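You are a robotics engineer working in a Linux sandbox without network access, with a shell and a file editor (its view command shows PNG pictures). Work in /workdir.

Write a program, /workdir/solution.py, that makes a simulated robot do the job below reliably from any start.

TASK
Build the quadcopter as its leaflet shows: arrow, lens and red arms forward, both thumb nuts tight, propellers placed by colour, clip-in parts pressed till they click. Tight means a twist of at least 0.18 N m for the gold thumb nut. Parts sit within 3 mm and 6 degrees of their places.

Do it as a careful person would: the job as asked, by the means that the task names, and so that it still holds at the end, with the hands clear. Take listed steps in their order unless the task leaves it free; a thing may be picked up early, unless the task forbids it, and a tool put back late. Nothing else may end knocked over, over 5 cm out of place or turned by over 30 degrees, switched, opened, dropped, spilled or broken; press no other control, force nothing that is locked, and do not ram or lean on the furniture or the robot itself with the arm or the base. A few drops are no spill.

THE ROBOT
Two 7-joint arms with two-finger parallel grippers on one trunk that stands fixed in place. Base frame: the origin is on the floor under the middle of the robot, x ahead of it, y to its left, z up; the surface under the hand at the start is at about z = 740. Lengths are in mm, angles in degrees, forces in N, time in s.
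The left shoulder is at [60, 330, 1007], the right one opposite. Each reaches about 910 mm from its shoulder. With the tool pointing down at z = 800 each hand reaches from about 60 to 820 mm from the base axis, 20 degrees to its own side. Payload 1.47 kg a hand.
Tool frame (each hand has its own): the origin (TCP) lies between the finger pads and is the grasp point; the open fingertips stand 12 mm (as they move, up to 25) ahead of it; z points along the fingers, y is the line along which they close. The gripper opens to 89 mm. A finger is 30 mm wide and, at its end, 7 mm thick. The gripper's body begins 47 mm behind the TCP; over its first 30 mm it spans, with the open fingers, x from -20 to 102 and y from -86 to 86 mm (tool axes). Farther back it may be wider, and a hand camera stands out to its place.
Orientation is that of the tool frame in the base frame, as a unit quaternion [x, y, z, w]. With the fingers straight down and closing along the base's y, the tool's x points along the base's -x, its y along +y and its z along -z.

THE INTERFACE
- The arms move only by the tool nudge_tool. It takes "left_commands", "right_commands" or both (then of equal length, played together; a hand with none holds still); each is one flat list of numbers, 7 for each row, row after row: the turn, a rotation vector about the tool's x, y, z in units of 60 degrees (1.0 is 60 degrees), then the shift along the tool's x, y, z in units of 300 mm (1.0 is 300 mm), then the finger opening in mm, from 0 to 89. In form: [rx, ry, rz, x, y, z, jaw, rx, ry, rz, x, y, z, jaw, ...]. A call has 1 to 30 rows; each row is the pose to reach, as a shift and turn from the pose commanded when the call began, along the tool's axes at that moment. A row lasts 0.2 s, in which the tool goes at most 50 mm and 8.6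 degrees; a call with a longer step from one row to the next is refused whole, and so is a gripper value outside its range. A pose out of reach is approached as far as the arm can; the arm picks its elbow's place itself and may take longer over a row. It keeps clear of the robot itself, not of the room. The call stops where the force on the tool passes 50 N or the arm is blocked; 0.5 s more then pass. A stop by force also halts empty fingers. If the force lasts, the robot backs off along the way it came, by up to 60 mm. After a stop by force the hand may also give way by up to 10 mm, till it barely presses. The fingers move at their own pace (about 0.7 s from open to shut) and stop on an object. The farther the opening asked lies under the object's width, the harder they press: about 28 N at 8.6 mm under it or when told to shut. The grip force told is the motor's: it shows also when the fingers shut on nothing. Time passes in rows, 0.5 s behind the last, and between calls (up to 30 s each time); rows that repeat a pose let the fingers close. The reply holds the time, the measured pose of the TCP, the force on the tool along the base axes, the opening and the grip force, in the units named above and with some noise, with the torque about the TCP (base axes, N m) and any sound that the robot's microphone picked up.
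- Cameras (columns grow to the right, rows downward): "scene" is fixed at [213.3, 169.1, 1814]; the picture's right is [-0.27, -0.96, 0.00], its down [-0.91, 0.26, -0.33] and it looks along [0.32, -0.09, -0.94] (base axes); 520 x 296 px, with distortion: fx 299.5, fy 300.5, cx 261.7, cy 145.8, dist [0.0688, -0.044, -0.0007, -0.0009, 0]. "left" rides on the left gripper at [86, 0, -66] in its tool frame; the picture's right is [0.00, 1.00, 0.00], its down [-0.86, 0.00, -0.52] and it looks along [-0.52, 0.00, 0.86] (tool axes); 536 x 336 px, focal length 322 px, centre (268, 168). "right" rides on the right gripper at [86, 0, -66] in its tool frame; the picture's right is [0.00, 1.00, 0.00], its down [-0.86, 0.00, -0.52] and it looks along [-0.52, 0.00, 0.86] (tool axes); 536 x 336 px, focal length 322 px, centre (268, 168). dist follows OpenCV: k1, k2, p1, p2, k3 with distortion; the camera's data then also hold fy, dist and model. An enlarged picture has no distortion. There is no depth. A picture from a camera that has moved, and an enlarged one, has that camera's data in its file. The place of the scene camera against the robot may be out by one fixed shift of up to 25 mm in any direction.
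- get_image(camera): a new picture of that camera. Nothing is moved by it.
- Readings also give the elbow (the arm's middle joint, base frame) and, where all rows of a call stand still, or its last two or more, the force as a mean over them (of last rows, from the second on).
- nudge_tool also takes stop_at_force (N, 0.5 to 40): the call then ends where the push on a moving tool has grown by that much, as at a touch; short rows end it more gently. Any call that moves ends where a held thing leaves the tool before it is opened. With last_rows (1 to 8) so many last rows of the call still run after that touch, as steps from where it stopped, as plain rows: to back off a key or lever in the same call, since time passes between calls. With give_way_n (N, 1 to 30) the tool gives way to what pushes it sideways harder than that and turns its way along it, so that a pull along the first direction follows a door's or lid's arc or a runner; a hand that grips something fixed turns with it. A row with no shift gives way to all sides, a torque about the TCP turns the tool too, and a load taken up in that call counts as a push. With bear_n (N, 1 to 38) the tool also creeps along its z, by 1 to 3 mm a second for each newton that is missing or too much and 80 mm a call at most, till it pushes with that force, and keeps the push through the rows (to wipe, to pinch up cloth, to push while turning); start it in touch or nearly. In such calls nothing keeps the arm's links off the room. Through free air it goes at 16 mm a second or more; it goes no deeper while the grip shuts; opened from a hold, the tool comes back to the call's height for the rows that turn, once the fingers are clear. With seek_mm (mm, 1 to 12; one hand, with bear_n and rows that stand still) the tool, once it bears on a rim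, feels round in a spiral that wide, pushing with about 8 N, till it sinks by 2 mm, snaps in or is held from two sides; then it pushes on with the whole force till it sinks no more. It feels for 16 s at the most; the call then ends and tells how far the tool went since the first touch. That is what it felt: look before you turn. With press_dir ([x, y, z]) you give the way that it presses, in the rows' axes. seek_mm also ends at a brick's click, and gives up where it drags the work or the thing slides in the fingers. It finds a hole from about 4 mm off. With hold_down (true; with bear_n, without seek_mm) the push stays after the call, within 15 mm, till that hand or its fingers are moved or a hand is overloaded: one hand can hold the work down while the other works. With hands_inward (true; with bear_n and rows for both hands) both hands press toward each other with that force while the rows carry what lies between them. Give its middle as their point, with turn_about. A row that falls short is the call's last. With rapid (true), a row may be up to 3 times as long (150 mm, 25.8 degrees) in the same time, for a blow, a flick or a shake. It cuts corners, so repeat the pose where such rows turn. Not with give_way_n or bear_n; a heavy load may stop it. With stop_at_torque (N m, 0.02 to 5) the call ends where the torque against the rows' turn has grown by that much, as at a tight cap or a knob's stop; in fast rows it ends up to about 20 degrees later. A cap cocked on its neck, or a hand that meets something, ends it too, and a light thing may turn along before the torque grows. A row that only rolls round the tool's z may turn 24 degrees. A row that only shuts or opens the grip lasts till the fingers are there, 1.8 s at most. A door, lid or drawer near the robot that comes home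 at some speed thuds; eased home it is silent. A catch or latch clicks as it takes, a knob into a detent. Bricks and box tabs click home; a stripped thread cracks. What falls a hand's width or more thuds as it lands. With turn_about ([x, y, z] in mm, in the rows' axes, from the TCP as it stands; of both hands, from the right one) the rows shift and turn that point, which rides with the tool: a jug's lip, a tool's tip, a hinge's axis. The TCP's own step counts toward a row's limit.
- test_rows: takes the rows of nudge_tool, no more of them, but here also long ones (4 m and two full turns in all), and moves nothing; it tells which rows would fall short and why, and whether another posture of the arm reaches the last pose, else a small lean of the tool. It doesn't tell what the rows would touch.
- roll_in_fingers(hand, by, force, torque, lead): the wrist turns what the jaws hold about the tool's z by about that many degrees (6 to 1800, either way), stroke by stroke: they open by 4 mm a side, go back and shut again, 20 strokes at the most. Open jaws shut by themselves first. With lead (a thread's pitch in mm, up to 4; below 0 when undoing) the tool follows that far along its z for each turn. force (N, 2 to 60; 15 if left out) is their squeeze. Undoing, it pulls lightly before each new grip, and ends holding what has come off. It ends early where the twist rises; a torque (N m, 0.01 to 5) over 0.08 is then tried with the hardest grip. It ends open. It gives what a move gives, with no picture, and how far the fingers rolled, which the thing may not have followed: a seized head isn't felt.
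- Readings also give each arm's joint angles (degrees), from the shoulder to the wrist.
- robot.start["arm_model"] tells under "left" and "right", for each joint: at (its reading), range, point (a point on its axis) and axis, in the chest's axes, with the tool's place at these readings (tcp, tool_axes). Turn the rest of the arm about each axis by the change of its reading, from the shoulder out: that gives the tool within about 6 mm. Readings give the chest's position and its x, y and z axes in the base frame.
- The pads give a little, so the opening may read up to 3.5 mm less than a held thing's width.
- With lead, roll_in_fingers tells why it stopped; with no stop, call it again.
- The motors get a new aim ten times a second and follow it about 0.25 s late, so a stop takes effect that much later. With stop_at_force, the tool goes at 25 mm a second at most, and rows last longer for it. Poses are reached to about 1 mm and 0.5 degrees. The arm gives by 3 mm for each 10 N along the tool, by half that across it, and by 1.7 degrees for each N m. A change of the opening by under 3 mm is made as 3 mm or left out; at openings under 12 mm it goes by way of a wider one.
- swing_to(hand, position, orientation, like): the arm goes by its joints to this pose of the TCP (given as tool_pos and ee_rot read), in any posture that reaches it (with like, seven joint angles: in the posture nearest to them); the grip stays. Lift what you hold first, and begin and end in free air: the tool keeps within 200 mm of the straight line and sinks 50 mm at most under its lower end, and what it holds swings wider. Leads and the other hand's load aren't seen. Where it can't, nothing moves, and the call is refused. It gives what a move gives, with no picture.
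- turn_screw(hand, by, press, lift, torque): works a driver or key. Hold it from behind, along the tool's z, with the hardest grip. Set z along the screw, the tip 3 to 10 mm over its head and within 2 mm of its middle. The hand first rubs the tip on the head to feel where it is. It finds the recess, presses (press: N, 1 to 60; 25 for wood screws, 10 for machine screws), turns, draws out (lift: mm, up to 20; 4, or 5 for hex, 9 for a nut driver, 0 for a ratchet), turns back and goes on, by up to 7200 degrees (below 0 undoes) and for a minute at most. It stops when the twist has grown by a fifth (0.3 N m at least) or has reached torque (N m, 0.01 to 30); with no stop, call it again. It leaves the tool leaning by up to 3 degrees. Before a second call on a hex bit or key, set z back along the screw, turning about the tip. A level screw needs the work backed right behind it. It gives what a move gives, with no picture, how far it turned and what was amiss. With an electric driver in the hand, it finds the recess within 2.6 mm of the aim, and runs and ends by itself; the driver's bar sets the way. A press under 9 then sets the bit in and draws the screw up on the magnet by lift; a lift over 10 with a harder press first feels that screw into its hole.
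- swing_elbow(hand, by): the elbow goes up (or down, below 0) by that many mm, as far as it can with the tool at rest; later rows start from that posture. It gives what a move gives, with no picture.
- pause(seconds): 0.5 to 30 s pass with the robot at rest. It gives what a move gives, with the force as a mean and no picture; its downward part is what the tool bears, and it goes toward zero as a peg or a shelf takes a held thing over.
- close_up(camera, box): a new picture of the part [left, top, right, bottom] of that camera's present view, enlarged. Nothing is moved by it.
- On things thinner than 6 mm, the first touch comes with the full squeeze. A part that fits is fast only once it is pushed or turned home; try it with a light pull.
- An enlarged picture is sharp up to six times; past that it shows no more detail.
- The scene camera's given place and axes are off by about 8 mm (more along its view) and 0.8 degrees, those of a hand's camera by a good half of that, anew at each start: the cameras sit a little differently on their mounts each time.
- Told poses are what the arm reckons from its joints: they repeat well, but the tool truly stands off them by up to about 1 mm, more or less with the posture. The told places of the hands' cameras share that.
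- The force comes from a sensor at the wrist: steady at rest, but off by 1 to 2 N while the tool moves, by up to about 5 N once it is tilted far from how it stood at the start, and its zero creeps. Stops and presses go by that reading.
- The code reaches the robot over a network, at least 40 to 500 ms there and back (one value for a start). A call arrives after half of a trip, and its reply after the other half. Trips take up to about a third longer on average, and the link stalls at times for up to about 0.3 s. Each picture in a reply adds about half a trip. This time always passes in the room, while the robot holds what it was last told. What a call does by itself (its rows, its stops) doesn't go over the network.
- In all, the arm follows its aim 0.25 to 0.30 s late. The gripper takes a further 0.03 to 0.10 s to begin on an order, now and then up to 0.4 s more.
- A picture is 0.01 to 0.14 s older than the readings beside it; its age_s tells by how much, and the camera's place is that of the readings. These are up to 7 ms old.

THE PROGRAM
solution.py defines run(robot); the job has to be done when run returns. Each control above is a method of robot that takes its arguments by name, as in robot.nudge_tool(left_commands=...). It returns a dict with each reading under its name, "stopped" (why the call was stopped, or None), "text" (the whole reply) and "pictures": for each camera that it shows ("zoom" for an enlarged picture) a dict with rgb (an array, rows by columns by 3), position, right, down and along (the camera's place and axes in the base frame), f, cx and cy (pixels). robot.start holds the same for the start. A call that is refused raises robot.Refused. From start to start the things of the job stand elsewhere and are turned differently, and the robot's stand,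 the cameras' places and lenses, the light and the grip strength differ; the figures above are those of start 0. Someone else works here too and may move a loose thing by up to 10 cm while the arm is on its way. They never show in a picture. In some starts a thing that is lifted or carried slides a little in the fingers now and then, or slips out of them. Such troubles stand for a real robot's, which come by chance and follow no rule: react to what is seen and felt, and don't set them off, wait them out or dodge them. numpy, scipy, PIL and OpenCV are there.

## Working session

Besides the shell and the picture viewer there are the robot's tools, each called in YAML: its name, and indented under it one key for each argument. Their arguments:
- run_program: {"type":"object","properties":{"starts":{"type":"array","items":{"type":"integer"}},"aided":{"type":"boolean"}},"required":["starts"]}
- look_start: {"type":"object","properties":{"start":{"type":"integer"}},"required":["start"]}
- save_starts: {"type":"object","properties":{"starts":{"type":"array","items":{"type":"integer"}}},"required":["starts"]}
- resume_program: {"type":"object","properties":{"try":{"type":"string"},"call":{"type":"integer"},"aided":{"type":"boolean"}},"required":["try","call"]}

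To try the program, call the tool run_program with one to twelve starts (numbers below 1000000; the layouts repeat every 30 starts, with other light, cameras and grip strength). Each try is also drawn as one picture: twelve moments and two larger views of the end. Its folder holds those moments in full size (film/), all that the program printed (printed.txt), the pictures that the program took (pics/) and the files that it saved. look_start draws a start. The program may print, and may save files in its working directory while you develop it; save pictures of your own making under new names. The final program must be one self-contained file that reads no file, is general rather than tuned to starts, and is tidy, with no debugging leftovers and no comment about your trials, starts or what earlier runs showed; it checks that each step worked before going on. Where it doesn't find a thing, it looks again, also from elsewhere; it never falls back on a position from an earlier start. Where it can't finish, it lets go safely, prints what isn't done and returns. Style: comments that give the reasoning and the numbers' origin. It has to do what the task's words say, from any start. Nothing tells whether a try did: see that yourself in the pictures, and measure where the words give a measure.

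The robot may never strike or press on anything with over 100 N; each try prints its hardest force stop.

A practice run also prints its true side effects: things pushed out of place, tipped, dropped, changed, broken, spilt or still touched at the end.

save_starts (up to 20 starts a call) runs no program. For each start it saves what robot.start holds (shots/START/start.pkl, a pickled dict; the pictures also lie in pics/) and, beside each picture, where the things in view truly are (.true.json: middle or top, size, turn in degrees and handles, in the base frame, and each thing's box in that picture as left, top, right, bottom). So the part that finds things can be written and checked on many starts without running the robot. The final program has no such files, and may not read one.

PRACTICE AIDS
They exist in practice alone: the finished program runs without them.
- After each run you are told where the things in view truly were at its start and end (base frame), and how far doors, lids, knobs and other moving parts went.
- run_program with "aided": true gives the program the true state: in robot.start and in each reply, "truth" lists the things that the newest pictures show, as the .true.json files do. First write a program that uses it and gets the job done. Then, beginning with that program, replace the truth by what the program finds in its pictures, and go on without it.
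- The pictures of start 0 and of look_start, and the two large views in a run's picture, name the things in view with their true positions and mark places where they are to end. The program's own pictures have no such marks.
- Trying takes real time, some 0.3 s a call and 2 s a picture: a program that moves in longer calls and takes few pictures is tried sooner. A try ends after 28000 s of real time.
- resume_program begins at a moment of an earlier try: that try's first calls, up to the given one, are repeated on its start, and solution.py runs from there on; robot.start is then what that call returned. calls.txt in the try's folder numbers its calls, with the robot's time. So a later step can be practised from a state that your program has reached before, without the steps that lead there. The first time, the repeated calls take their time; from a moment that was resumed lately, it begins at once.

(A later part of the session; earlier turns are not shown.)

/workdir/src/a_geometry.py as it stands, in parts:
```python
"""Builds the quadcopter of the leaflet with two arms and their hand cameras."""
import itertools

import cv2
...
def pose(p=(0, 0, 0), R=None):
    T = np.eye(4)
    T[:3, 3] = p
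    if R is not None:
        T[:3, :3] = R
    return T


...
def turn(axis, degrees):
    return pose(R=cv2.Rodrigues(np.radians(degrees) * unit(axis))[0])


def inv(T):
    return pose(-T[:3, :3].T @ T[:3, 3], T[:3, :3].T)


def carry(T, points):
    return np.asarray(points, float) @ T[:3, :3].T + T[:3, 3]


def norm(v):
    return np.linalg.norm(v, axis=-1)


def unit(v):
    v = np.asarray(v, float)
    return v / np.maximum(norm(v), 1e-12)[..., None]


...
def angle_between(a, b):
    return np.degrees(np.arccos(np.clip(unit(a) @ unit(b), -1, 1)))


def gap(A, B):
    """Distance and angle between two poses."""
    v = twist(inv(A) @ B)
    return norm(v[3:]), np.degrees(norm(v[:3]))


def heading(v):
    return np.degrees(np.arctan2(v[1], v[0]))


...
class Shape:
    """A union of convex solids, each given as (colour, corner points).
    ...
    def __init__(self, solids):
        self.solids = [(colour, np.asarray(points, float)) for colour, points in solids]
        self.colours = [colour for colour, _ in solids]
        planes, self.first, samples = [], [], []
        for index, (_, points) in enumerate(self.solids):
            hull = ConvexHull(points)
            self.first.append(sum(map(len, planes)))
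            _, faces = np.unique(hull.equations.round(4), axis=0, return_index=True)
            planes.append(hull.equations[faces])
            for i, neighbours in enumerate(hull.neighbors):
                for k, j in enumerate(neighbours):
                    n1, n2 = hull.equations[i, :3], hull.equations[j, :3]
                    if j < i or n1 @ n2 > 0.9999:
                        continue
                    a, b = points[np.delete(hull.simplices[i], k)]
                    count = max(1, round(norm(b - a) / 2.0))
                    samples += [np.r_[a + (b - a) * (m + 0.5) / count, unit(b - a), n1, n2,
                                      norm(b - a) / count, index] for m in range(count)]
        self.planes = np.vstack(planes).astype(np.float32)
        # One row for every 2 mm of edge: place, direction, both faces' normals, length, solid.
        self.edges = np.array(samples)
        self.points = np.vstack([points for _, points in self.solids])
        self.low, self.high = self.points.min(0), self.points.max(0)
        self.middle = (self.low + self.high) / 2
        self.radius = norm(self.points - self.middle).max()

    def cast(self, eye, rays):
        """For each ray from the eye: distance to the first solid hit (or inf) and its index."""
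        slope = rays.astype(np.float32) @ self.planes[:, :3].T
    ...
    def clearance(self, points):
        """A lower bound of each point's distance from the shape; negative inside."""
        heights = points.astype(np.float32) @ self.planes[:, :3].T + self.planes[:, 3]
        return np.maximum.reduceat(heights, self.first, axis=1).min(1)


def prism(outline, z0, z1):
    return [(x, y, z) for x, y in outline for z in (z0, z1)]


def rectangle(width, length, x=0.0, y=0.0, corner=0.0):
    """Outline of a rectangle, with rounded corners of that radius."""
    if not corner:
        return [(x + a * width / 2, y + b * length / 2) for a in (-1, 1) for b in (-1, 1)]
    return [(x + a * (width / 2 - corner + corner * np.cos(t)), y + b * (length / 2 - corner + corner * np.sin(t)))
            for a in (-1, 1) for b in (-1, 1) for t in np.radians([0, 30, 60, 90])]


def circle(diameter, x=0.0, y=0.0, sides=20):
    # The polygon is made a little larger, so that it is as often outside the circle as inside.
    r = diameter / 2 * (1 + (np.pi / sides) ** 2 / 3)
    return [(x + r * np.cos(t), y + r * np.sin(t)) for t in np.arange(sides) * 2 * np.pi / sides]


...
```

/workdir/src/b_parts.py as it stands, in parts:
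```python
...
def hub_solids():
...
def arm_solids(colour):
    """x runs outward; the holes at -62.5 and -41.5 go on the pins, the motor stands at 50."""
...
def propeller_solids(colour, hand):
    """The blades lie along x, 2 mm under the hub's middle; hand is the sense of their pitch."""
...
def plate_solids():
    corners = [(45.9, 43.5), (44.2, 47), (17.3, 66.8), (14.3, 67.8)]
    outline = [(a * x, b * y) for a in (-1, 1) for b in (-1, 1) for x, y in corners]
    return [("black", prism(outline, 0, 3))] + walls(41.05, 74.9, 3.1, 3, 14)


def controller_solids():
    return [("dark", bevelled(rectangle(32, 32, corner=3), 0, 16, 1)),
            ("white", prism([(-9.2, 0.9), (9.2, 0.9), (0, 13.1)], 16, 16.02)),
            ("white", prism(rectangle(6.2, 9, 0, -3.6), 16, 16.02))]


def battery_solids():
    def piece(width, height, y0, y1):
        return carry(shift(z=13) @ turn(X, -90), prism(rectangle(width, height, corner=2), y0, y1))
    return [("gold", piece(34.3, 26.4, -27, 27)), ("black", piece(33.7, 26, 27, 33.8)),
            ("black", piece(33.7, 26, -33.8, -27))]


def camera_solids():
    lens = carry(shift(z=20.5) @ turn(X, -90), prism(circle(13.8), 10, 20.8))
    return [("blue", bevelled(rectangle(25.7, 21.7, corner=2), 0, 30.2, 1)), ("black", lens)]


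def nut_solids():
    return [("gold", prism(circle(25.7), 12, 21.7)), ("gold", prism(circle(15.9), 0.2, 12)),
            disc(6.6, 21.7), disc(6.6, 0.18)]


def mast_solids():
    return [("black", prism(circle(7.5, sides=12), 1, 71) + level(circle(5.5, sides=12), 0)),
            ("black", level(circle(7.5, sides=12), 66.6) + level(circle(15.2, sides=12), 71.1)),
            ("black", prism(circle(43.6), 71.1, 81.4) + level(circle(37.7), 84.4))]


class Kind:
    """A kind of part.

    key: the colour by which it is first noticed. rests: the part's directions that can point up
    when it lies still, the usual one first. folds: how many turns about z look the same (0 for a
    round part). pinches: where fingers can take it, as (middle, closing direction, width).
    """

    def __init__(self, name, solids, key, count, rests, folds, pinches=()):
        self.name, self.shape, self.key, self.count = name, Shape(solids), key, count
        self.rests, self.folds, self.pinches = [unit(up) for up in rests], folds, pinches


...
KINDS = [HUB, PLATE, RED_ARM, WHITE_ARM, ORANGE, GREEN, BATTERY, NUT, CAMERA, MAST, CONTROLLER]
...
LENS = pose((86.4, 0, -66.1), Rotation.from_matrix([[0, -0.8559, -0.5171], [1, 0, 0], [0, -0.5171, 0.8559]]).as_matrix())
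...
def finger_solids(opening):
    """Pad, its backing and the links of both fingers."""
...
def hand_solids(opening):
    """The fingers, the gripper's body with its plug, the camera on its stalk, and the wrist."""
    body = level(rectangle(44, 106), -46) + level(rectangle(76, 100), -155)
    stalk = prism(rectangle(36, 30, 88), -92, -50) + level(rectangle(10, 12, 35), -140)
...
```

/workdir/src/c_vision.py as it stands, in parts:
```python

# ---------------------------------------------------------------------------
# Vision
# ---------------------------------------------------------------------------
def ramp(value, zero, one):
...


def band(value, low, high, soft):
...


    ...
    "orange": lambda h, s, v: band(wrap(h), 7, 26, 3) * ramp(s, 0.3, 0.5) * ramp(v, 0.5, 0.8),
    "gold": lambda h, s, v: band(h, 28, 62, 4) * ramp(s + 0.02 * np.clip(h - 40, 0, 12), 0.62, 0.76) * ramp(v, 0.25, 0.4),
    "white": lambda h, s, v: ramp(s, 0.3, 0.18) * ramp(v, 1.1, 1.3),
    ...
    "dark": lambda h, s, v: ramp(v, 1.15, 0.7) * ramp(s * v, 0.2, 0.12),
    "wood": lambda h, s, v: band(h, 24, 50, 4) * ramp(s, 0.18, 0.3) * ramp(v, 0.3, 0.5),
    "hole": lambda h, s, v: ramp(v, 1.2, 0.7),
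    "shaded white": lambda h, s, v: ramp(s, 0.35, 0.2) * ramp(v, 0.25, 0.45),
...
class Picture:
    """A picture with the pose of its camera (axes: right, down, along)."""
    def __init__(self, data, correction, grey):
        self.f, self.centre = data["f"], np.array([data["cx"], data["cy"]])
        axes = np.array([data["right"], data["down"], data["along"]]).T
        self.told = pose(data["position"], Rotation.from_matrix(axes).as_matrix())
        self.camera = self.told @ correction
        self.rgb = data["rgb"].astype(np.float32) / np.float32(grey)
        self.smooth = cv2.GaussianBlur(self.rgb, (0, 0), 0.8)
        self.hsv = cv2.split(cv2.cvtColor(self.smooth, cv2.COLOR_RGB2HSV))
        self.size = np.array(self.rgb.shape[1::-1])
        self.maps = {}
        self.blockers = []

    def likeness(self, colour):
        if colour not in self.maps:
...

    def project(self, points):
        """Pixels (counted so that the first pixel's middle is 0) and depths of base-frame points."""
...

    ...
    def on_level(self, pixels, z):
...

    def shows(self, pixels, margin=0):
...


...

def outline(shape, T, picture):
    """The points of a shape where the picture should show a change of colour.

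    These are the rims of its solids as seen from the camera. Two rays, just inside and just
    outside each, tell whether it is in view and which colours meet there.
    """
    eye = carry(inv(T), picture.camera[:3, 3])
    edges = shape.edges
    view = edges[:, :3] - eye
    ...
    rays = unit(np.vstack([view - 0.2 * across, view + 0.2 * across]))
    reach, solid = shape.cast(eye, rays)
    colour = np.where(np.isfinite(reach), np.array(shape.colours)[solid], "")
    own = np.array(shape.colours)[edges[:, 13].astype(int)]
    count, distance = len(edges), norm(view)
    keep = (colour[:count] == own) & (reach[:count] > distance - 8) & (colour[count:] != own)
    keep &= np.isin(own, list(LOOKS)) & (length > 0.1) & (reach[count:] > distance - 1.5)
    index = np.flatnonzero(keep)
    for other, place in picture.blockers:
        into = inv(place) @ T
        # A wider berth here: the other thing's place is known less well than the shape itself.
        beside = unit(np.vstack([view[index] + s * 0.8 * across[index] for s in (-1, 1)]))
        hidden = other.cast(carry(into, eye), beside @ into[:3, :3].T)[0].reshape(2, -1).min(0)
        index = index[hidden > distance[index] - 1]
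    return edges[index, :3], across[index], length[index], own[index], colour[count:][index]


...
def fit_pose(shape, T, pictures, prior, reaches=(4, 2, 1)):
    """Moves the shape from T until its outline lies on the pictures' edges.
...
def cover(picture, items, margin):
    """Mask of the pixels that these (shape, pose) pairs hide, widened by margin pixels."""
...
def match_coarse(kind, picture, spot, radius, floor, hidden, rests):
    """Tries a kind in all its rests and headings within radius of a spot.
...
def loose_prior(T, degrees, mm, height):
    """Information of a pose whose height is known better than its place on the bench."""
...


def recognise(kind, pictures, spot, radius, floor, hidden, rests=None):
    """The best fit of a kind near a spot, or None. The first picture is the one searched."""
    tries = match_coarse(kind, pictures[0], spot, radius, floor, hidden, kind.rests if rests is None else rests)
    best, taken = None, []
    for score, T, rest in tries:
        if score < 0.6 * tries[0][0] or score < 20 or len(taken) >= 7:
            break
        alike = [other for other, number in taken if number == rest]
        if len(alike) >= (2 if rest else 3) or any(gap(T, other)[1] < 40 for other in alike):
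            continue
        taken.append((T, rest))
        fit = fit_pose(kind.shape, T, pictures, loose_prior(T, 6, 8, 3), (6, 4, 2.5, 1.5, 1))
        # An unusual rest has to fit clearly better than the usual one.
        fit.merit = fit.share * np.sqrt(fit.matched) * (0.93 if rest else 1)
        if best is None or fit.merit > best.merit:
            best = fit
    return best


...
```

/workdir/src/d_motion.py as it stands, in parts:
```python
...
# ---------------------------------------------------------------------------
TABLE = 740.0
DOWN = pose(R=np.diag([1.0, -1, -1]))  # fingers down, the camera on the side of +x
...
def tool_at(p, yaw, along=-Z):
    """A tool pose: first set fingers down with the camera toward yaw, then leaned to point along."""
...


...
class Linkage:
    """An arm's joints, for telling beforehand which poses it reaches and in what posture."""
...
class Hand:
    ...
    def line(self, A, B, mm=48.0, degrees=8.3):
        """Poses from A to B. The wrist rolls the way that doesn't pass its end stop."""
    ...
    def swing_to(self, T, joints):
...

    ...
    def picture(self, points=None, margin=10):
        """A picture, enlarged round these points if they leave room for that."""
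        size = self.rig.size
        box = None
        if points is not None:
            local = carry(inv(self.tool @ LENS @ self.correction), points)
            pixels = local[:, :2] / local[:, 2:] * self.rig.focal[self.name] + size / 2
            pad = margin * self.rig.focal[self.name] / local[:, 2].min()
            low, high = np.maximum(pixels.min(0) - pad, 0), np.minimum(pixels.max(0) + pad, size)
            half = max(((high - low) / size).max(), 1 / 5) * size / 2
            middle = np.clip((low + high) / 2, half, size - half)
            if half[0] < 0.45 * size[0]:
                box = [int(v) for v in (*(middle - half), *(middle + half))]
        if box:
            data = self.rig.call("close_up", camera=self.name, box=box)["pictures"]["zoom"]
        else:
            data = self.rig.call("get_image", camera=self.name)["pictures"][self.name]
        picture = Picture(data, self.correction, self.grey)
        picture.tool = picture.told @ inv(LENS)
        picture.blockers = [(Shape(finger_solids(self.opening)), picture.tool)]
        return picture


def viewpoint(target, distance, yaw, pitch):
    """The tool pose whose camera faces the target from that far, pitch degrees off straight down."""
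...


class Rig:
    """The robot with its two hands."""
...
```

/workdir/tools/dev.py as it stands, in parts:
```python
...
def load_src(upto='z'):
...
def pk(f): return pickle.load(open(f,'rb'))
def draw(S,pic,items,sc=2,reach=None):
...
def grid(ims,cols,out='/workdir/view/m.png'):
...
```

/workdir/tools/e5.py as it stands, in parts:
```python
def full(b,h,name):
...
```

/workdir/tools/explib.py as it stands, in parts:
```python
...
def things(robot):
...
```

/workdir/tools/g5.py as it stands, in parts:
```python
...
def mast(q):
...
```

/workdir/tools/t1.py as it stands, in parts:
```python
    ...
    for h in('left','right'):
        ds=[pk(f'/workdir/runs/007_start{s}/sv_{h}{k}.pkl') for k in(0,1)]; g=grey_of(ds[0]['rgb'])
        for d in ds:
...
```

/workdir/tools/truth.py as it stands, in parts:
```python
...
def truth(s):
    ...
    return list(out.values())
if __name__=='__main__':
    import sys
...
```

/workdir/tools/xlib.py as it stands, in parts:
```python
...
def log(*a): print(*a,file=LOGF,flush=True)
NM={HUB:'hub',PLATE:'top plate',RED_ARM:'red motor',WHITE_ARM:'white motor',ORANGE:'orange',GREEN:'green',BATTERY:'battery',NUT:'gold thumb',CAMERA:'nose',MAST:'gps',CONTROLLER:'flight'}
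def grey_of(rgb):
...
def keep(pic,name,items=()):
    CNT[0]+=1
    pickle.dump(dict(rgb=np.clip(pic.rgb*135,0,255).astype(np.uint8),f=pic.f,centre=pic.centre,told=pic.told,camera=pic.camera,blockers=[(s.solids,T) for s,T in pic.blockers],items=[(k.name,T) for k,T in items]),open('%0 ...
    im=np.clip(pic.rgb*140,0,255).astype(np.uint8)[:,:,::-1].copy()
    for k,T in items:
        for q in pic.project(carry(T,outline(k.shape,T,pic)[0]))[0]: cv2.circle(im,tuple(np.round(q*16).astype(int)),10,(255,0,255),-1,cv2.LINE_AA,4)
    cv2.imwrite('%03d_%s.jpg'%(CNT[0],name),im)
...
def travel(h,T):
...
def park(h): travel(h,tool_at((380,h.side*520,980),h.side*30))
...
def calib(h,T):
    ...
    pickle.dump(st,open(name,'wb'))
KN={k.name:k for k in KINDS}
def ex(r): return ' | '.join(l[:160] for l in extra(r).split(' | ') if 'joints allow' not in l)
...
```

View /workdir/view/m.png

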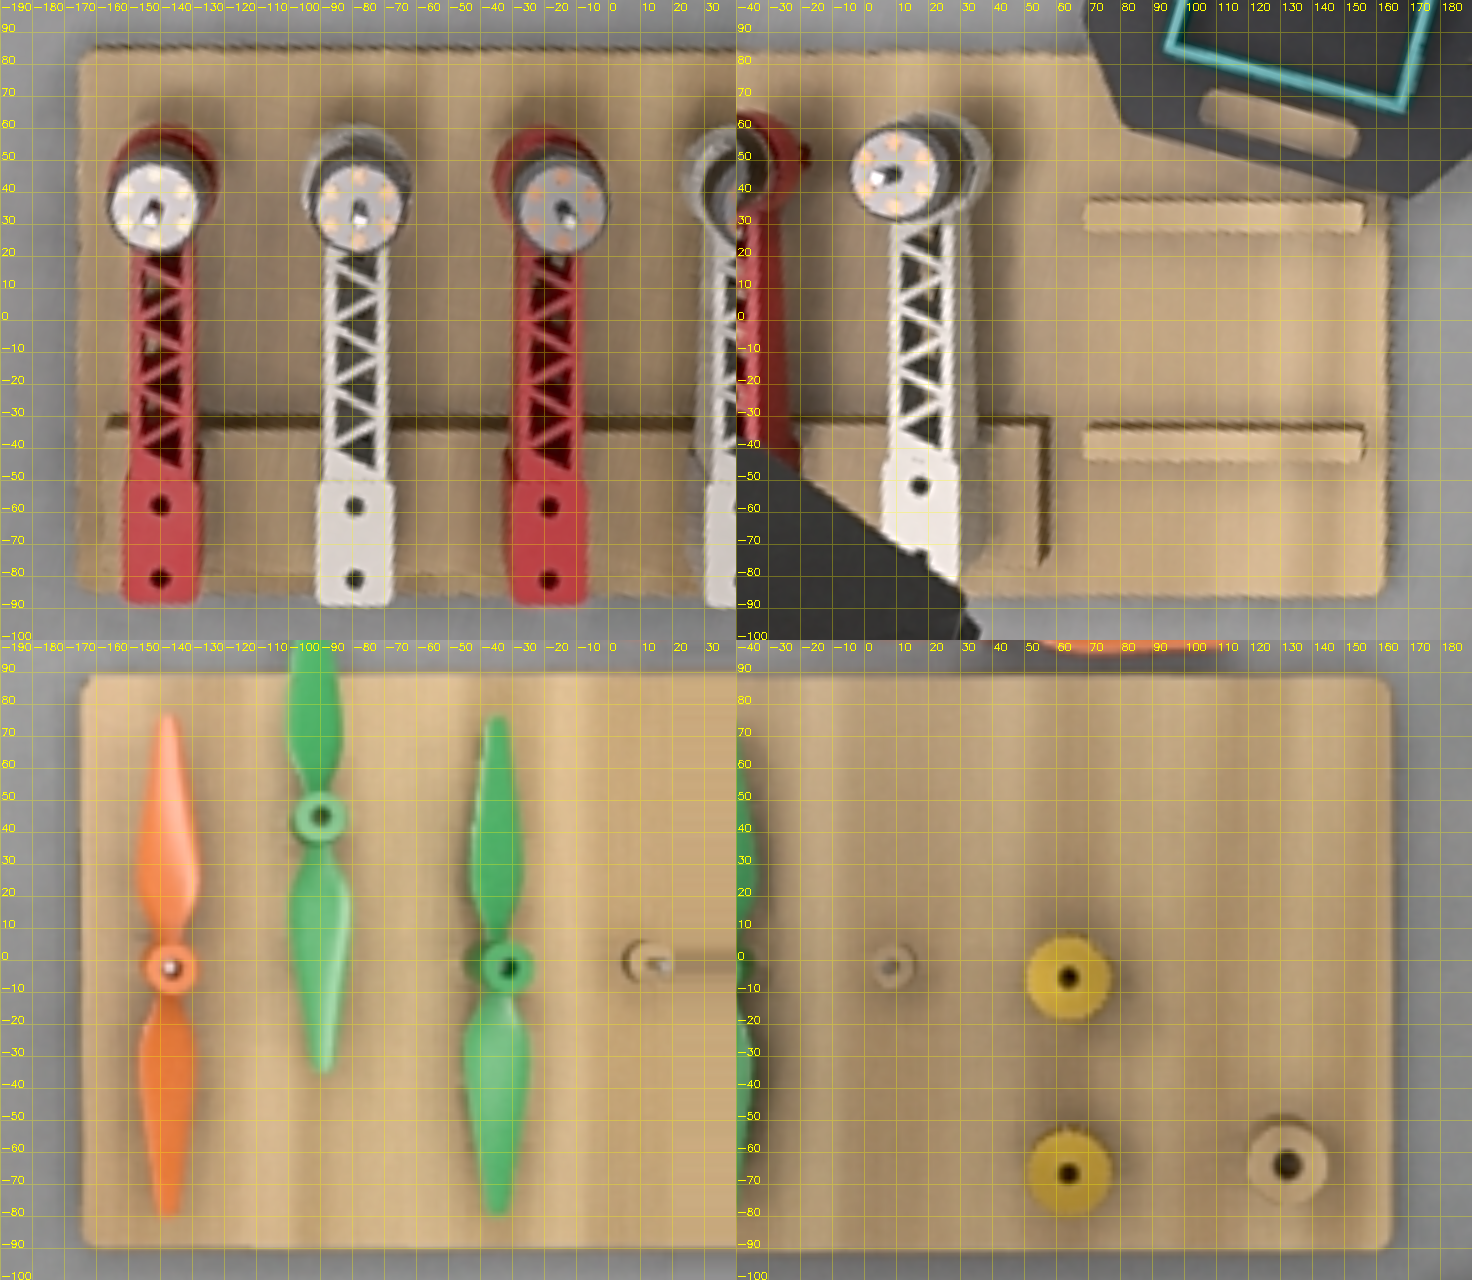

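```bash
cd /workdir/tools; cat > g8.py <<'EOF'
from dev import *
S=load_src('c'); globals().update({k:v for k,v in S.items() if k[:2]!='__'})
from truth import truth
def grey_of(rgb):
    a=rgb.reshape(-1,3).astype(float); k=((a.max(1)-a.min(1))<.25*a.max(1))&(a.max(1)>70); return np.median(a[k],0)
im=np.full((500,800,3),30,np.uint8); im2=im.copy(); crops=[]
for s in range(12):
    for h in('left','right'):
        ds=[pk(f'/workdir/runs/007_start{s}/sv_{h}{k}.pkl') for k in(0,1)]; g=grey_of(ds[0]['rgb'])
        for d in ds:
            p=Picture(d,np.eye(4),g); H,Sa,V=p.hsv
            k=(Sa>.12)&(H>0)&(H<80)&(V>.3)
            idx=np.flatnonzero(k.ravel())[::7]
            for i in idx:
                y,x=divmod(i,536); im[int(499-Sa[y,x]*499),int(H[y,x]*10)]=d['rgb'][y,x][::-1]
            for t in truth(s):
                if 'gold thumb' in t['name'] or 'battery' in t['name']:
                    q=p.project(np.array(t['centre'])+[0,0,11])[0]
                    if p.shows(q,20):
                        x,y=q.astype(int); crops.append(cv2.resize(np.clip(p.rgb[y-18:y+18,x-18:x+18,::-1]*130,0,255).astype(np.uint8),None,fx=2,fy=2)); 
                        crops.append(cv2.resize((p.likeness('gold')[y-18:y+18,x-18:x+18,None]*np.ones(3)*255).astype(np.uint8),None,fx=2,fy=2))
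for x in range(0,80,10): cv2.putText(im,str(x),(x*10,495),0,.4,(255,255,255))
for y in range(1,10): cv2.putText(im,str(y/10),(0,int(499-y*49.9)),0,.4,(255,255,255))
grid(crops[:100],10,'/workdir/view/a.png'); grid([im,cv2.imread('/workdir/view/a.png')],2)
EOF
python3 g8.py
```

```text
(no output)
```

View /workdir/view/m.png

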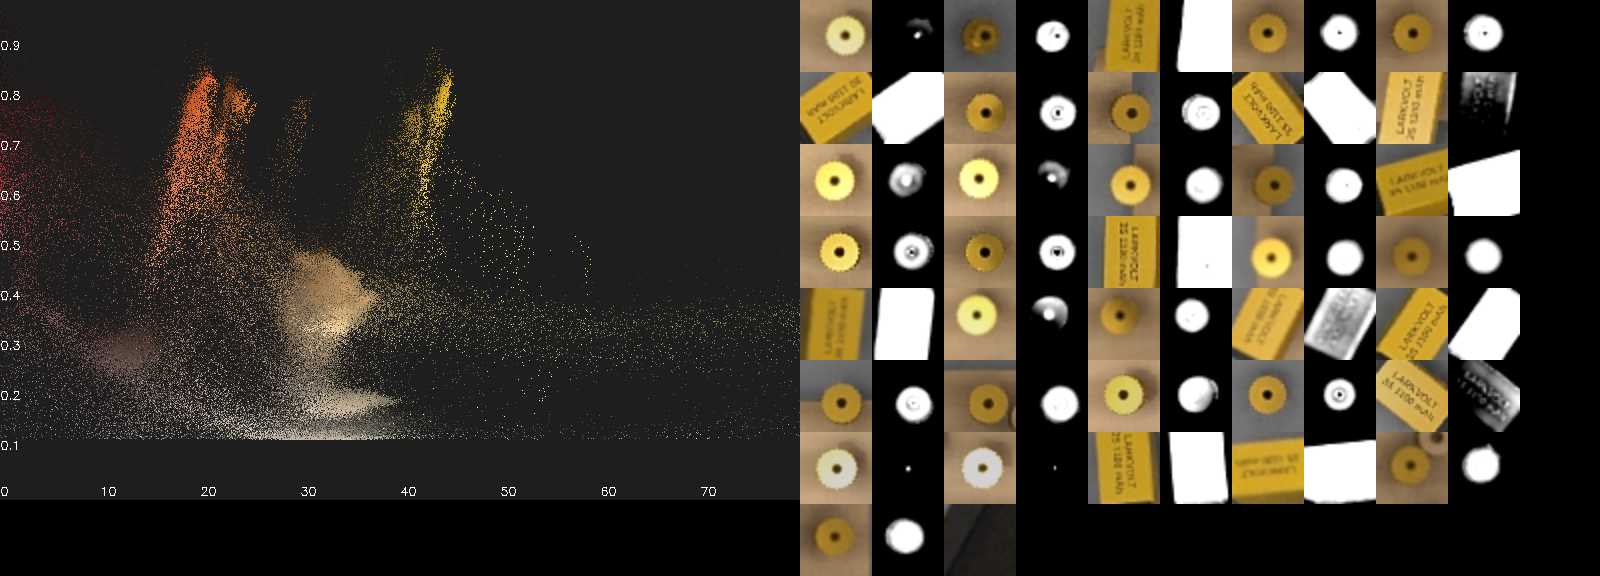

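```bash
cd /workdir
python3 - <<'EOF'
p='src/a_geometry.py'; t=open(p).read()
t=t.replace("import itertools\n","import functools\n")
t=t.replace('''        self.radius = norm(self.points - self.middle).max()
''','''        self.radius = norm(self.points - self.middle).max()
        probes = np.vstack([self.points, self.edges[:, :3]])
        self.probes = probes[np.unique(np.round(probes / 2), axis=0, return_index=True)[1]]
''')
t=t.replace('''        return np.maximum.reduceat(heights, self.first, axis=1).min(1)
''','''        return np.maximum.reduceat(heights, self.first, axis=1).min(1)


def room(shape, T, others, enough=8.0):
    """The least distance from a shape at T to any of the other (shape, pose) pairs, up to enough."""
    least = enough
    for other, place in others:
        into = inv(place) @ T
        if norm(carry(into, shape.middle) - other.middle) < shape.radius + other.radius + least:
            for solid, points in ((other, carry(into, shape.probes)), (shape, carry(inv(into), other.probes))):
                near = points[np.all((points > solid.low - least) & (points < solid.high + least), axis=1)]
                if len(near):
                    least = min(least, float(solid.clearance(near).min()))
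    return least


def lowest(shape, T):
    return carry(T, shape.points)[:, 2].min()
''')
open(p,'w').write(t)

p='src/b_parts.py'; t=open(p).read()
a=t.index('class Kind:'); b=t.index('# ---------------------------------------------------------------------------\n# The hand')
t=t[:a]+'''def arm_board_solids():
    """With the block for the arms' roots and two rails for the top plate."""
    return [("wood", prism(rectangle(330, 170, corner=4), 0, 8)), ("wood", prism(rectangle(216, 42, -49, -51), 8, 20)),
            ("wood", prism(rectangle(86, 10, 111, 35), 8, 18)), ("wood", prism(rectangle(86, 10, 111, -35), 8, 18))]


def propeller_board_solids():
    """With four pegs on spacers and a holder for the mast."""
    solids = [("wood", prism(rectangle(330, 180, corner=4), 0, 8)), ("wood", prism(circle(24, 130, -60, 12), 8, 28))]
    for x in (-140, -90, -40, 10):
        solids += [("wood", prism(circle(14, x, 0, 8), 8, 14)), ("steel", prism(circle(4, x, 0, 6), 14, 25))]
    return solids


class Pinch:
    """A place where the fingers can take a part.

    middle and half give the box of the part that lies between the pads, across the line along
    which they close. cost ranks the pinches of a part; only a firm one can press the part home.
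    """

    def __init__(self, middle, across, width, half, cost=0.0, firm=True):
        self.middle, self.across, self.width = np.array(middle, float), unit(across), width
        self.half, self.cost, self.firm = np.array(half, float), cost, firm


class Kind:
    """A kind of part.

    key: the colour by which it is first noticed. rests: the part's directions that can point up
    when it lies still, the usual one first. folds: how many turns about z look the same (0 for a
    round part).
    """

    def __init__(self, name, solids, key, count, rests, folds, pinches=()):
        self.name, self.shape, self.key, self.count = name, Shape(solids), key, count
        self.rests, self.folds, self.pinches = [unit(up) for up in rests], folds, pinches


def all_round(z, width, half, cost=0.0, firm=True):
    return [Pinch((0, 0, z), carry(turn(Z, a), Y), width, (0, 0, half), cost, firm) for a in range(0, 180, 15)]


HUB_PINCHES = [Pinch((0, 0, 10.3), X, 80, (0, 15, 1.7)), Pinch((0, -84, 10.3), X, 37.7, (0, 15, 1.7), 2),
               Pinch((0, 86, 10.3), X, 37.7, (0, 15, 1.7), 2)]
PLATE_PINCHES = ([Pinch((0, y, 9), X, 41, (0, 15, 5), abs(y) / 25) for y in (0, -14, 14, -28, 28)]
                 + [Pinch((x, 0, 9), Y, 75, (8, 0, 5), 0.5 + abs(x) / 25) for x in (0, -13, 13)]
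                 + [Pinch((0, 0, 1.5), X, 88, (0, 15, 1.5), 3, False)][:0]
                 + [Pinch((0, y, 1.5), Z, 3, (12, 8, 0), 2, False) for y in (-58, 58)])
ARM_PINCHES = ([Pinch((x, 0, 27), Y, 18, (15, 0, 6), cost) for x, cost in ((-16, 0), (0, 0.3), (16, 0.6))]
               + [Pinch((-52, 0, 25), Y, 22, (15, 0, 9), 0.8), Pinch((-52, 0, 23), Z, 22, (15, 9, 0), 1, False),
                  Pinch((0, 0, 26), Z, 16.5, (15, 9, 0), 1, False), Pinch((50, 0, 28.7), Y, 31.6, (0, 0, 5), 1.5, False)])
PROPELLER_PINCHES = ([Pinch((0, 0, 7.5), Y, 15, (0, 0, 7)), Pinch((0, 0, 7.5), Z, 15, (6, 6, 0), 1, False)]
                     + [Pinch((x, 0, 5.5), Y, 18.3, (4, 0, 1), 2, False) for x in (-33, 33)]
                     + [Pinch((x, 0, 5.5), Z, 5, (12, 6, 0), 2, False) for x in (-45, 45)])
BATTERY_PINCHES = ([Pinch((0, y, 17), X, 34.3, (0, 12, 7), abs(y) / 20) for y in (0, -12, 12, -24, 24)]
                   + [Pinch((0, 0, 17), Y, 67.6, (12, 0, 7), 0.6), Pinch((0, 0, 13), Z, 26.4, (14, 20, 0), 1, False)])
NUT_PINCHES = all_round(16.9, 25.7, 4.8) + all_round(5.5, 15.9, 5.3, 0.5, False)
CAMERA_PINCHES = [Pinch((0, 0, 21), X, 25.7, (0, 9, 8)), Pinch((0, 5, 20.5), Y, 31.7, (6, 0, 6), 1.5),
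                  Pinch((0, 0, 15.1), Z, 30.2, (10, 9, 0), 1, False)]
MAST_PINCHES = all_round(76.3, 43.6, 5) + all_round(40, 7.5, 15, 1, False)
CONTROLLER_PINCHES = [Pinch((0, 0, 11), X, 32, (0, 13, 4)), Pinch((0, 0, 11), Y, 32, (13, 0, 4)),
                      Pinch((0, 0, 8), Z, 16, (13, 13, 0), 1, False)]

ARM_BOARD = Kind("arm board", arm_board_solids(), "wood", 1, [Z], 2)
PROPELLER_BOARD = Kind("propeller board", propeller_board_solids(), "wood", 1, [Z], 2)
HUB = Kind("hub plate", hub_solids(), "teal", 1, [Z], 1, HUB_PINCHES)
PLATE = Kind("top plate", plate_solids(), "teal", 1, [Z], 2, PLATE_PINCHES)
RED_ARM = Kind("red arm", arm_solids("red"), "red", 2, [Z, Y, -Y], 1, ARM_PINCHES)
WHITE_ARM = Kind("white arm", arm_solids("white"), "white", 2, [Z, Y, -Y], 1, ARM_PINCHES)
ORANGE = Kind("orange propeller", propeller_solids("orange", -1), "orange", 2, [Z, Y, -Z], 2, PROPELLER_PINCHES)
GREEN = Kind("green propeller", propeller_solids("green", 1), "green", 2, [Z, Y, -Z], 2, PROPELLER_PINCHES)
BATTERY = Kind("battery", battery_solids(), "gold", 1, [Z, X], 2, BATTERY_PINCHES)
NUT = Kind("thumb nut", nut_solids(), "gold", 2, [Z, -Z, X], 0, NUT_PINCHES)
CAMERA = Kind("nose camera", camera_solids(), "blue", 1, [Z, X, -X, Y, -Y, -Z], 1, CAMERA_PINCHES)
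MAST = Kind("GPS mast", mast_solids(), "black", 1, [X, (1, 0, 0.25), -Z], 0, MAST_PINCHES)
CONTROLLER = Kind("flight controller", controller_solids(), "white", 1, [Z], 1, CONTROLLER_PINCHES)
# Large things come first, so that their pixels are not taken for small ones.
PARTS = [HUB, PLATE, RED_ARM, WHITE_ARM, ORANGE, GREEN, BATTERY, NUT, CAMERA, MAST, CONTROLLER]
BOARDS = [ARM_BOARD, PROPELLER_BOARD]


'''+t[b:]
t=t.replace('''                 + [Pinch((0, 0, 1.5), X, 88, (0, 15, 1.5), 3, False)][:0]
''','')
t+='''

@functools.lru_cache(maxsize=None)
def fingers(opening):
    return Shape(finger_solids(opening))


@functools.lru_cache(maxsize=None)
def whole_hand(opening):
    return Shape(hand_solids(opening))
'''
open(p,'w').write(t)

p='src/c_vision.py'; t=open(p).read()
t=t.replace('''"gold": lambda h, s, v: band(h, 28, 62, 4) * ramp(s + 0.02 * np.clip(h - 40, 0, 12), 0.62, 0.76) * ramp(v, 0.25, 0.4),''',
'''"gold": lambda h, s, v: band(h, 30, 62, 4) * ramp(s + np.clip(h - 34, 0, 12) / 30, 0.6, 0.72) * ramp(v, 0.25, 0.4),''')
t=t.replace('''    "wood": lambda h, s, v: band(h, 24, 50, 4) * ramp(s, 0.18, 0.3) * ramp(v, 0.3, 0.5),
''','''    "wood": lambda h, s, v: band(h, 24, 42, 3) * band(s, 0.25, 0.58, 0.04) * ramp(v, 0.3, 0.5),
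    "paper": lambda h, s, v: band(h, 15, 60, 5) * band(s, 0.07, 0.26, 0.02) * ramp(v, 0.8, 1.0),
''')
t=t.replace('''    for other, place in picture.blockers:
        into = inv(place) @ T
''','''    for other, place in picture.blockers:
        into = inv(place) @ T
        if not len(index) or not in_the_way(other, shape, into, eye):
            continue
''')
t=t.replace('''def outline(shape''','''def in_the_way(other, shape, into, eye):
    """Whether the ball round another shape can hide any of this one; into leads to the other's frame."""
    sight, aside = shape.middle - eye, carry(inv(into), other.middle) - eye
    share = np.clip(aside @ sight / (sight @ sight), 0, 1)
    return norm(aside - share * sight) < other.radius + share * shape.radius


def outline(shape''')
a=t.index('def recognise')
t=t[:a]+'''def recognise(kind, pictures, spot, radius, floor, hidden, rests):
    """The best fit of a kind near a spot, or None. The first picture is the one searched."""
    tries = match_coarse(kind, pictures[0], spot, radius, floor, hidden, rests)
    best, taken = None, []
    for score, T, rest in tries:
        if score < 0.55 * tries[0][0] or score < 20 or len(taken) >= 7:
            break
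        alike = [other for other, number in taken if number == rest]
        if len(alike) >= 2 or any(gap(T, other)[1] < 40 for other in alike):
            continue
        taken.append((T, rest))
        fit = fit_pose(kind.shape, T, pictures[:1], loose_prior(T, 6, 8, 3), (6, 4, 2))
        if fit.share > 0.25:
            fit = fit_pose(kind.shape, fit.T, pictures, loose_prior(T, 8, 8, 6), (7, 4, 2, 1))
        # An unusual rest has to fit clearly better than the usual one.
        fit.merit = fit.share * np.sqrt(fit.matched) * (0.95 if rest else 1)
        if best is None or fit.merit > best.merit:
            best = fit
    return best


def patches(mask):
    """The pixels of each connected patch of a mask, as rows of (column, row)."""
    count, labels, stats, _ = cv2.connectedComponentsWithStats(mask)
    return [np.argwhere(labels == i)[:, ::-1] for i in range(1, count) if stats[i, cv2.CC_STAT_AREA] > 15]


def spots_of(kind, picture, hidden, floor):
    """Places on the bench where the picture shows a patch of a kind's key colour."""
    mm = (picture.camera[2, 3] - floor) / picture.f
    mask = ((picture.likeness(kind.key) > 0.5) & (hidden == 0)).astype(np.uint8)
    spots = []
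    for pixels in patches(cv2.morphologyEx(mask, cv2.MORPH_CLOSE, np.ones((int(4 / mm) + 1,) * 2, np.uint8))):
        # At least a hundredth of the square round the part, at most what three of them could cover.
        if max(40, 0.04 * kind.shape.radius ** 2 * (kind in BOARDS)) < len(pixels) * mm ** 2 < 3 * kind.shape.radius ** 2:
            spots.append(picture.on_level(pixels.mean(0), floor + 15))
    return spots


def bench_grey(pictures):
    """The colour of the bare bench, which fills most of any picture from above."""
    rgb = np.vstack([picture.raw[::4, ::4].reshape(-1, 3) for picture in pictures]).astype(float)
    return np.median(rgb[(np.ptp(rgb, axis=1) < 0.25 * rgb.max(1)) & (rgb.max(1) > 70)], axis=0)
'''
t=t.replace('''        self.camera = self.told @ correction
        self.rgb = data["rgb"].astype(np.float32) / np.float32(grey)
        self.smooth = cv2.GaussianBlur(self.rgb, (0, 0), 0.8)
        self.hsv = cv2.split(cv2.cvtColor(self.smooth, cv2.COLOR_RGB2HSV))
        self.size = np.array(self.rgb.shape[1::-1])
        self.maps = {}
        self.blockers = []
''','''        self.camera, self.tool = self.told @ correction, self.told @ inv(LENS)
        self.raw, self.size = data["rgb"], np.array(data["rgb"].shape[1::-1])
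        self.hands, self.blockers = [], []  # (shape, pose) of the fingers, and of all that may hide a part
        self.balance(grey)

    def balance(self, grey):
        self.rgb = self.raw.astype(np.float32) / np.float32(grey)
        self.smooth = cv2.GaussianBlur(self.rgb, (0, 0), 0.8)
        self.hsv = cv2.split(cv2.cvtColor(self.smooth, cv2.COLOR_RGB2HSV))
        self.maps = {}
''')
t=t.replace("for other, place in picture.blockers:","for other, place in picture.hands + picture.blockers:").replace("of the fingers, and of all that may hide a part","of the fingers, and of all else that may hide a part")
open(p,'w').write(t)
p='src/d_motion.py'; t=open(p).read()
t=t.replace('''        picture.tool = picture.told @ inv(LENS)
        picture.blockers = [(Shape(finger_solids(self.opening)), picture.tool)]
''','''        picture.hands = [(fingers(round(self.opening)), picture.tool)]
''')
open(p,'w').write(t)
EOF
cat > src/e_bench.py <<'EOF'


# ---------------------------------------------------------------------------
# What is known about the bench
# ---------------------------------------------------------------------------
class Thing:
    def __init__(self, kind, T, seat=None):
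        self.kind, self.T = kind, T
        self.seat = seat  # its pose in the hub's frame, once it is mounted

    @property
    def middle(self):
        return carry(self.T, self.kind.shape.middle)

    @property
    def body(self):
        return self.kind.shape, self.T


class Bench:
    def __init__(self):
        self.level = TABLE
        self.things, self.leaflets = [], []
        self.duds = []  # (kind, place) of what looked like a part from afar but not from near

    def all_of(self, kind):
        return [thing for thing in self.things if thing.kind is kind]

    def loose(self, kind):
        return [thing for thing in self.all_of(kind) if thing.seat is None]

    @property
    def hub(self):
        return self.all_of(HUB)[0]

    def built(self):
        return [thing for thing in self.things if thing.kind is HUB or thing.seat is not None]

    def move_hub(self, T):
        for thing in self.built():
            thing.T = T if thing.kind is HUB else T @ thing.seat

    def bodies(self, *but):
        return [thing.body for thing in self.things if thing not in but] + self.leaflets

    def hiders(self, *but):
        """What may hide a part. Boards lie under the parts, and leaflets behind them."""
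        return [thing.body for thing in self.things if thing not in but and thing.kind not in BOARDS]

    def room(self, shape, T, *but, enough=8.0):
        return room(shape, T, self.bodies(*but), min(enough, lowest(shape, T) - self.level))

    def floor(self, spot):
        """The height of the bench or board at that spot."""
        under = [thing.kind.shape.clearance(carry(inv(thing.T), [(spot[0], spot[1], self.level + 4)]))[0]
                 for thing in self.things if thing.kind in BOARDS]
        return self.level + (8 if min(under, default=1) < 0 else 0)

    def find_leaflets(self, pictures):
        """A leaflet stands on its front edge and leans back by a third of its height."""
        for picture in pictures:
            pixels = np.dstack(np.meshgrid(*map(np.arange, picture.size)))
            places = picture.on_level(pixels, self.level)
            # They stand behind the work, farther off than the middle of any board.
            mask = ((picture.likeness("paper") > 0.5) & (places[..., 0] > 760)).astype(np.uint8)
            mask = cv2.morphologyEx(mask, cv2.MORPH_CLOSE, np.ones((5, 5), np.uint8))
            for patch in patches(cv2.morphologyEx(mask, cv2.MORPH_OPEN, np.ones((5, 5), np.uint8))):
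                x, y, _ = places[patch[:, 1], patch[:, 0]].T
                if len(patch) > 4000 and np.ptp(x) > 100:
                    front = np.percentile(x, 0.5)
                    sides = y[x < front + 30].min(), y[x < front + 30].max()
                    wedge = [(front + back, side, self.level + up) for side in sides
                             for back, up in ((0, 0), (85, 280), (250, 0), (250, 280))]
                    self.leaflets.append((Shape([("paper", wedge)]), np.eye(4)))

    def take_stock(self, pictures, kinds):
        """Seeks all that is missing of these kinds in the pictures."""
        for kind in kinds:
            tried, fits = [], []
            while len(self.all_of(kind)) < kind.count:
                for picture in pictures:
                    picture.blockers = self.hiders()
                for picture in pictures:
                    known = self.bodies() if kind in BOARDS else picture.blockers + self.leaflets
                    hidden = cover(picture, picture.hands, 10) | cover(picture, known, 2)
                    for spot in spots_of(kind, picture, hidden, self.level + 4):
                        done = any(norm(spot - old) < (3 if seen is picture else 12 * good) for old, seen, good in tried)
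                        if done or not (BENCH_EDGE < spot[0] < 1000 and abs(spot[1]) < 680):
                            continue
                        views = [picture] + [other for other in pictures
                                             if other is not picture and other.shows(other.project(spot)[0], 5)]
                        fit = recognise(kind, views, spot, max(20, 0.8 * kind.shape.radius), self.floor(spot), hidden, kind.rests)
                        tried.append((spot, picture, bool(fit and fit.share > 0.7)))
                        fits.append(fit)
                fits = [fit for fit in fits if fit and self.believable(kind, fit)]
                if not fits:
                    break
                self.add(kind, max(fits, key=lambda fit: fit.merit))

    def believable(self, kind, fit):
        middle = carry(fit.T, kind.shape.middle)
        rivals = [thing for thing in self.things if (thing.kind in BOARDS) == (kind in BOARDS)]
        return (fit.share > 0.4 and fit.matched > 2.5 * kind.shape.radius
                and -6 < lowest(kind.shape, fit.T) - self.level < 60
                and all(norm(middle - thing.middle) > 12 for thing in rivals)
                and all(other is not kind or norm(middle - place) > 15 for other, place in self.duds)
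                and room(kind.shape, fit.T, [thing.body for thing in rivals]) > -3.5)

    def add(self, kind, fit):
        T = fit.T
        if kind in BOARDS:
            # A board lies flat, and its outline alone doesn't tell its ends apart: the rails and
            # the mast's holder are at the end away from the robot.
            T = pose((*T[:2, 3], self.level)) @ turn(Z, (heading(T[:3, 0]) + 90) % 180 - 90)
        self.things.append(Thing(kind, T))
        self.things[-1].fit = fit
EOF
sed -i 's/^TABLE = 740.0$/TABLE = 740.0\nBENCH_EDGE = 215.0  # x of the bench top'"'"'s near edge/' src/d_motion.py
cat > tools/t1.py <<'EOF'
from dev import *
S=load_src('e'); globals().update({k:v for k,v in S.items() if k[:2]!='__'})
from truth import truth
import time
NM={HUB:'hub',PLATE:'top plate',RED_ARM:'red motor',WHITE_ARM:'white motor',ORANGE:'orange',GREEN:'green',BATTERY:'battery',NUT:'gold thumb',CAMERA:'nose',MAST:'gps',CONTROLLER:'flight'}
def report(b,s):
    tr=truth(s); line=[]
    for kind in BOARDS+PARTS:
        txt=''
        for t in b.all_of(kind):
            txt+=f" {t.fit.merit:.0f}/{t.fit.share:.2f}"
            if kind in NM:
                u=min((u for u in tr if NM[kind] in u['name']),key=lambda u:norm(t.middle-u['centre'])); d=norm(t.middle-u['centre']); a=abs(angle_between(t.T[:3,2],Z)-u['tilt'])
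                txt+=(f'({d:.0f}mm!)' if d>8 else '')+(f'({a:.0f}deg!)' if a>15 else '')
        line.append(kind.name.split()[0][:4]+txt+' MISSING'*(kind.count-len(b.all_of(kind))))
    return '; '.join(line)
if __name__=='__main__':
  for f in sys.argv[1:]:
    s=int(f.split('start')[1]); t0=time.time(); pics=[]
    for d,C,g,o in pk(f+'/survey.pkl'):
        p=Picture(d,C,g); p.hands=[(fingers(round(o)),p.tool)]; pics.append(p)
    b=Bench(); b.find_leaflets(pics); b.take_stock(pics,[HUB]+BOARDS+PARTS)
    print(s,round(time.time()-t0),report(b,s),[(l.low[0].round(),l.low[1].round(),l.high[1].round()) for l,_ in b.leaflets] if len(sys.argv)<3 else len(b.leaflets))
    for p in pics: p.blockers=[]
    grid([draw(S,p,b.bodies(),1) for p in pics],3)
EOF
python3 - <<'EOF'
p='/workdir/src/d_motion.py'; t=open(p).read()
t=t.replace("        picture.hands = [","        picture.data = data\n        picture.hands = [")
open(p,'w').write(t)
p='/workdir/tools/xlib.py'; t=open(p).read()
t=t.replace("for k in KINDS","for k in PARTS").replace("for s,T in pic.blockers]","for s,T in pic.blockers+pic.hands]")
open(p,'w').write(t)
EOF
cat > tools/x4.py <<'EOF'
def run(robot):
    rig=Rig(robot); L,R=rig.hands; b=Bench(); pics={}
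    travel(L,tool_at((400,450,1050),0))
    for h in (R,L):
        pics[h]=[]
        for x,y in ((420,350),(740,380),(600,60)):
            travel(h,viewpoint((x,h.side*y,TABLE),430,0,0)); pics[h].append(h.picture())
        h.grey=bench_grey(pics[h])
        for p in pics[h]: p.balance(h.grey)
        if h is R:
            b.take_stock(pics[h],[HUB])
        H=calib(h,b.hub.T); b.move_hub(H)
        for p in pics[h]: p.camera=p.told@h.correction
        if h is R: park(h)
    pickle.dump([(p.data,h.correction,h.grey,89) for h in (L,R) for p in pics[h]],open('survey.pkl','wb'))
    pickle.dump(H,open('hub.pkl','wb'))
EOF
python3 tools/build.py tools/xlib.py tools/x4.py
```

```text
1204 lines
```

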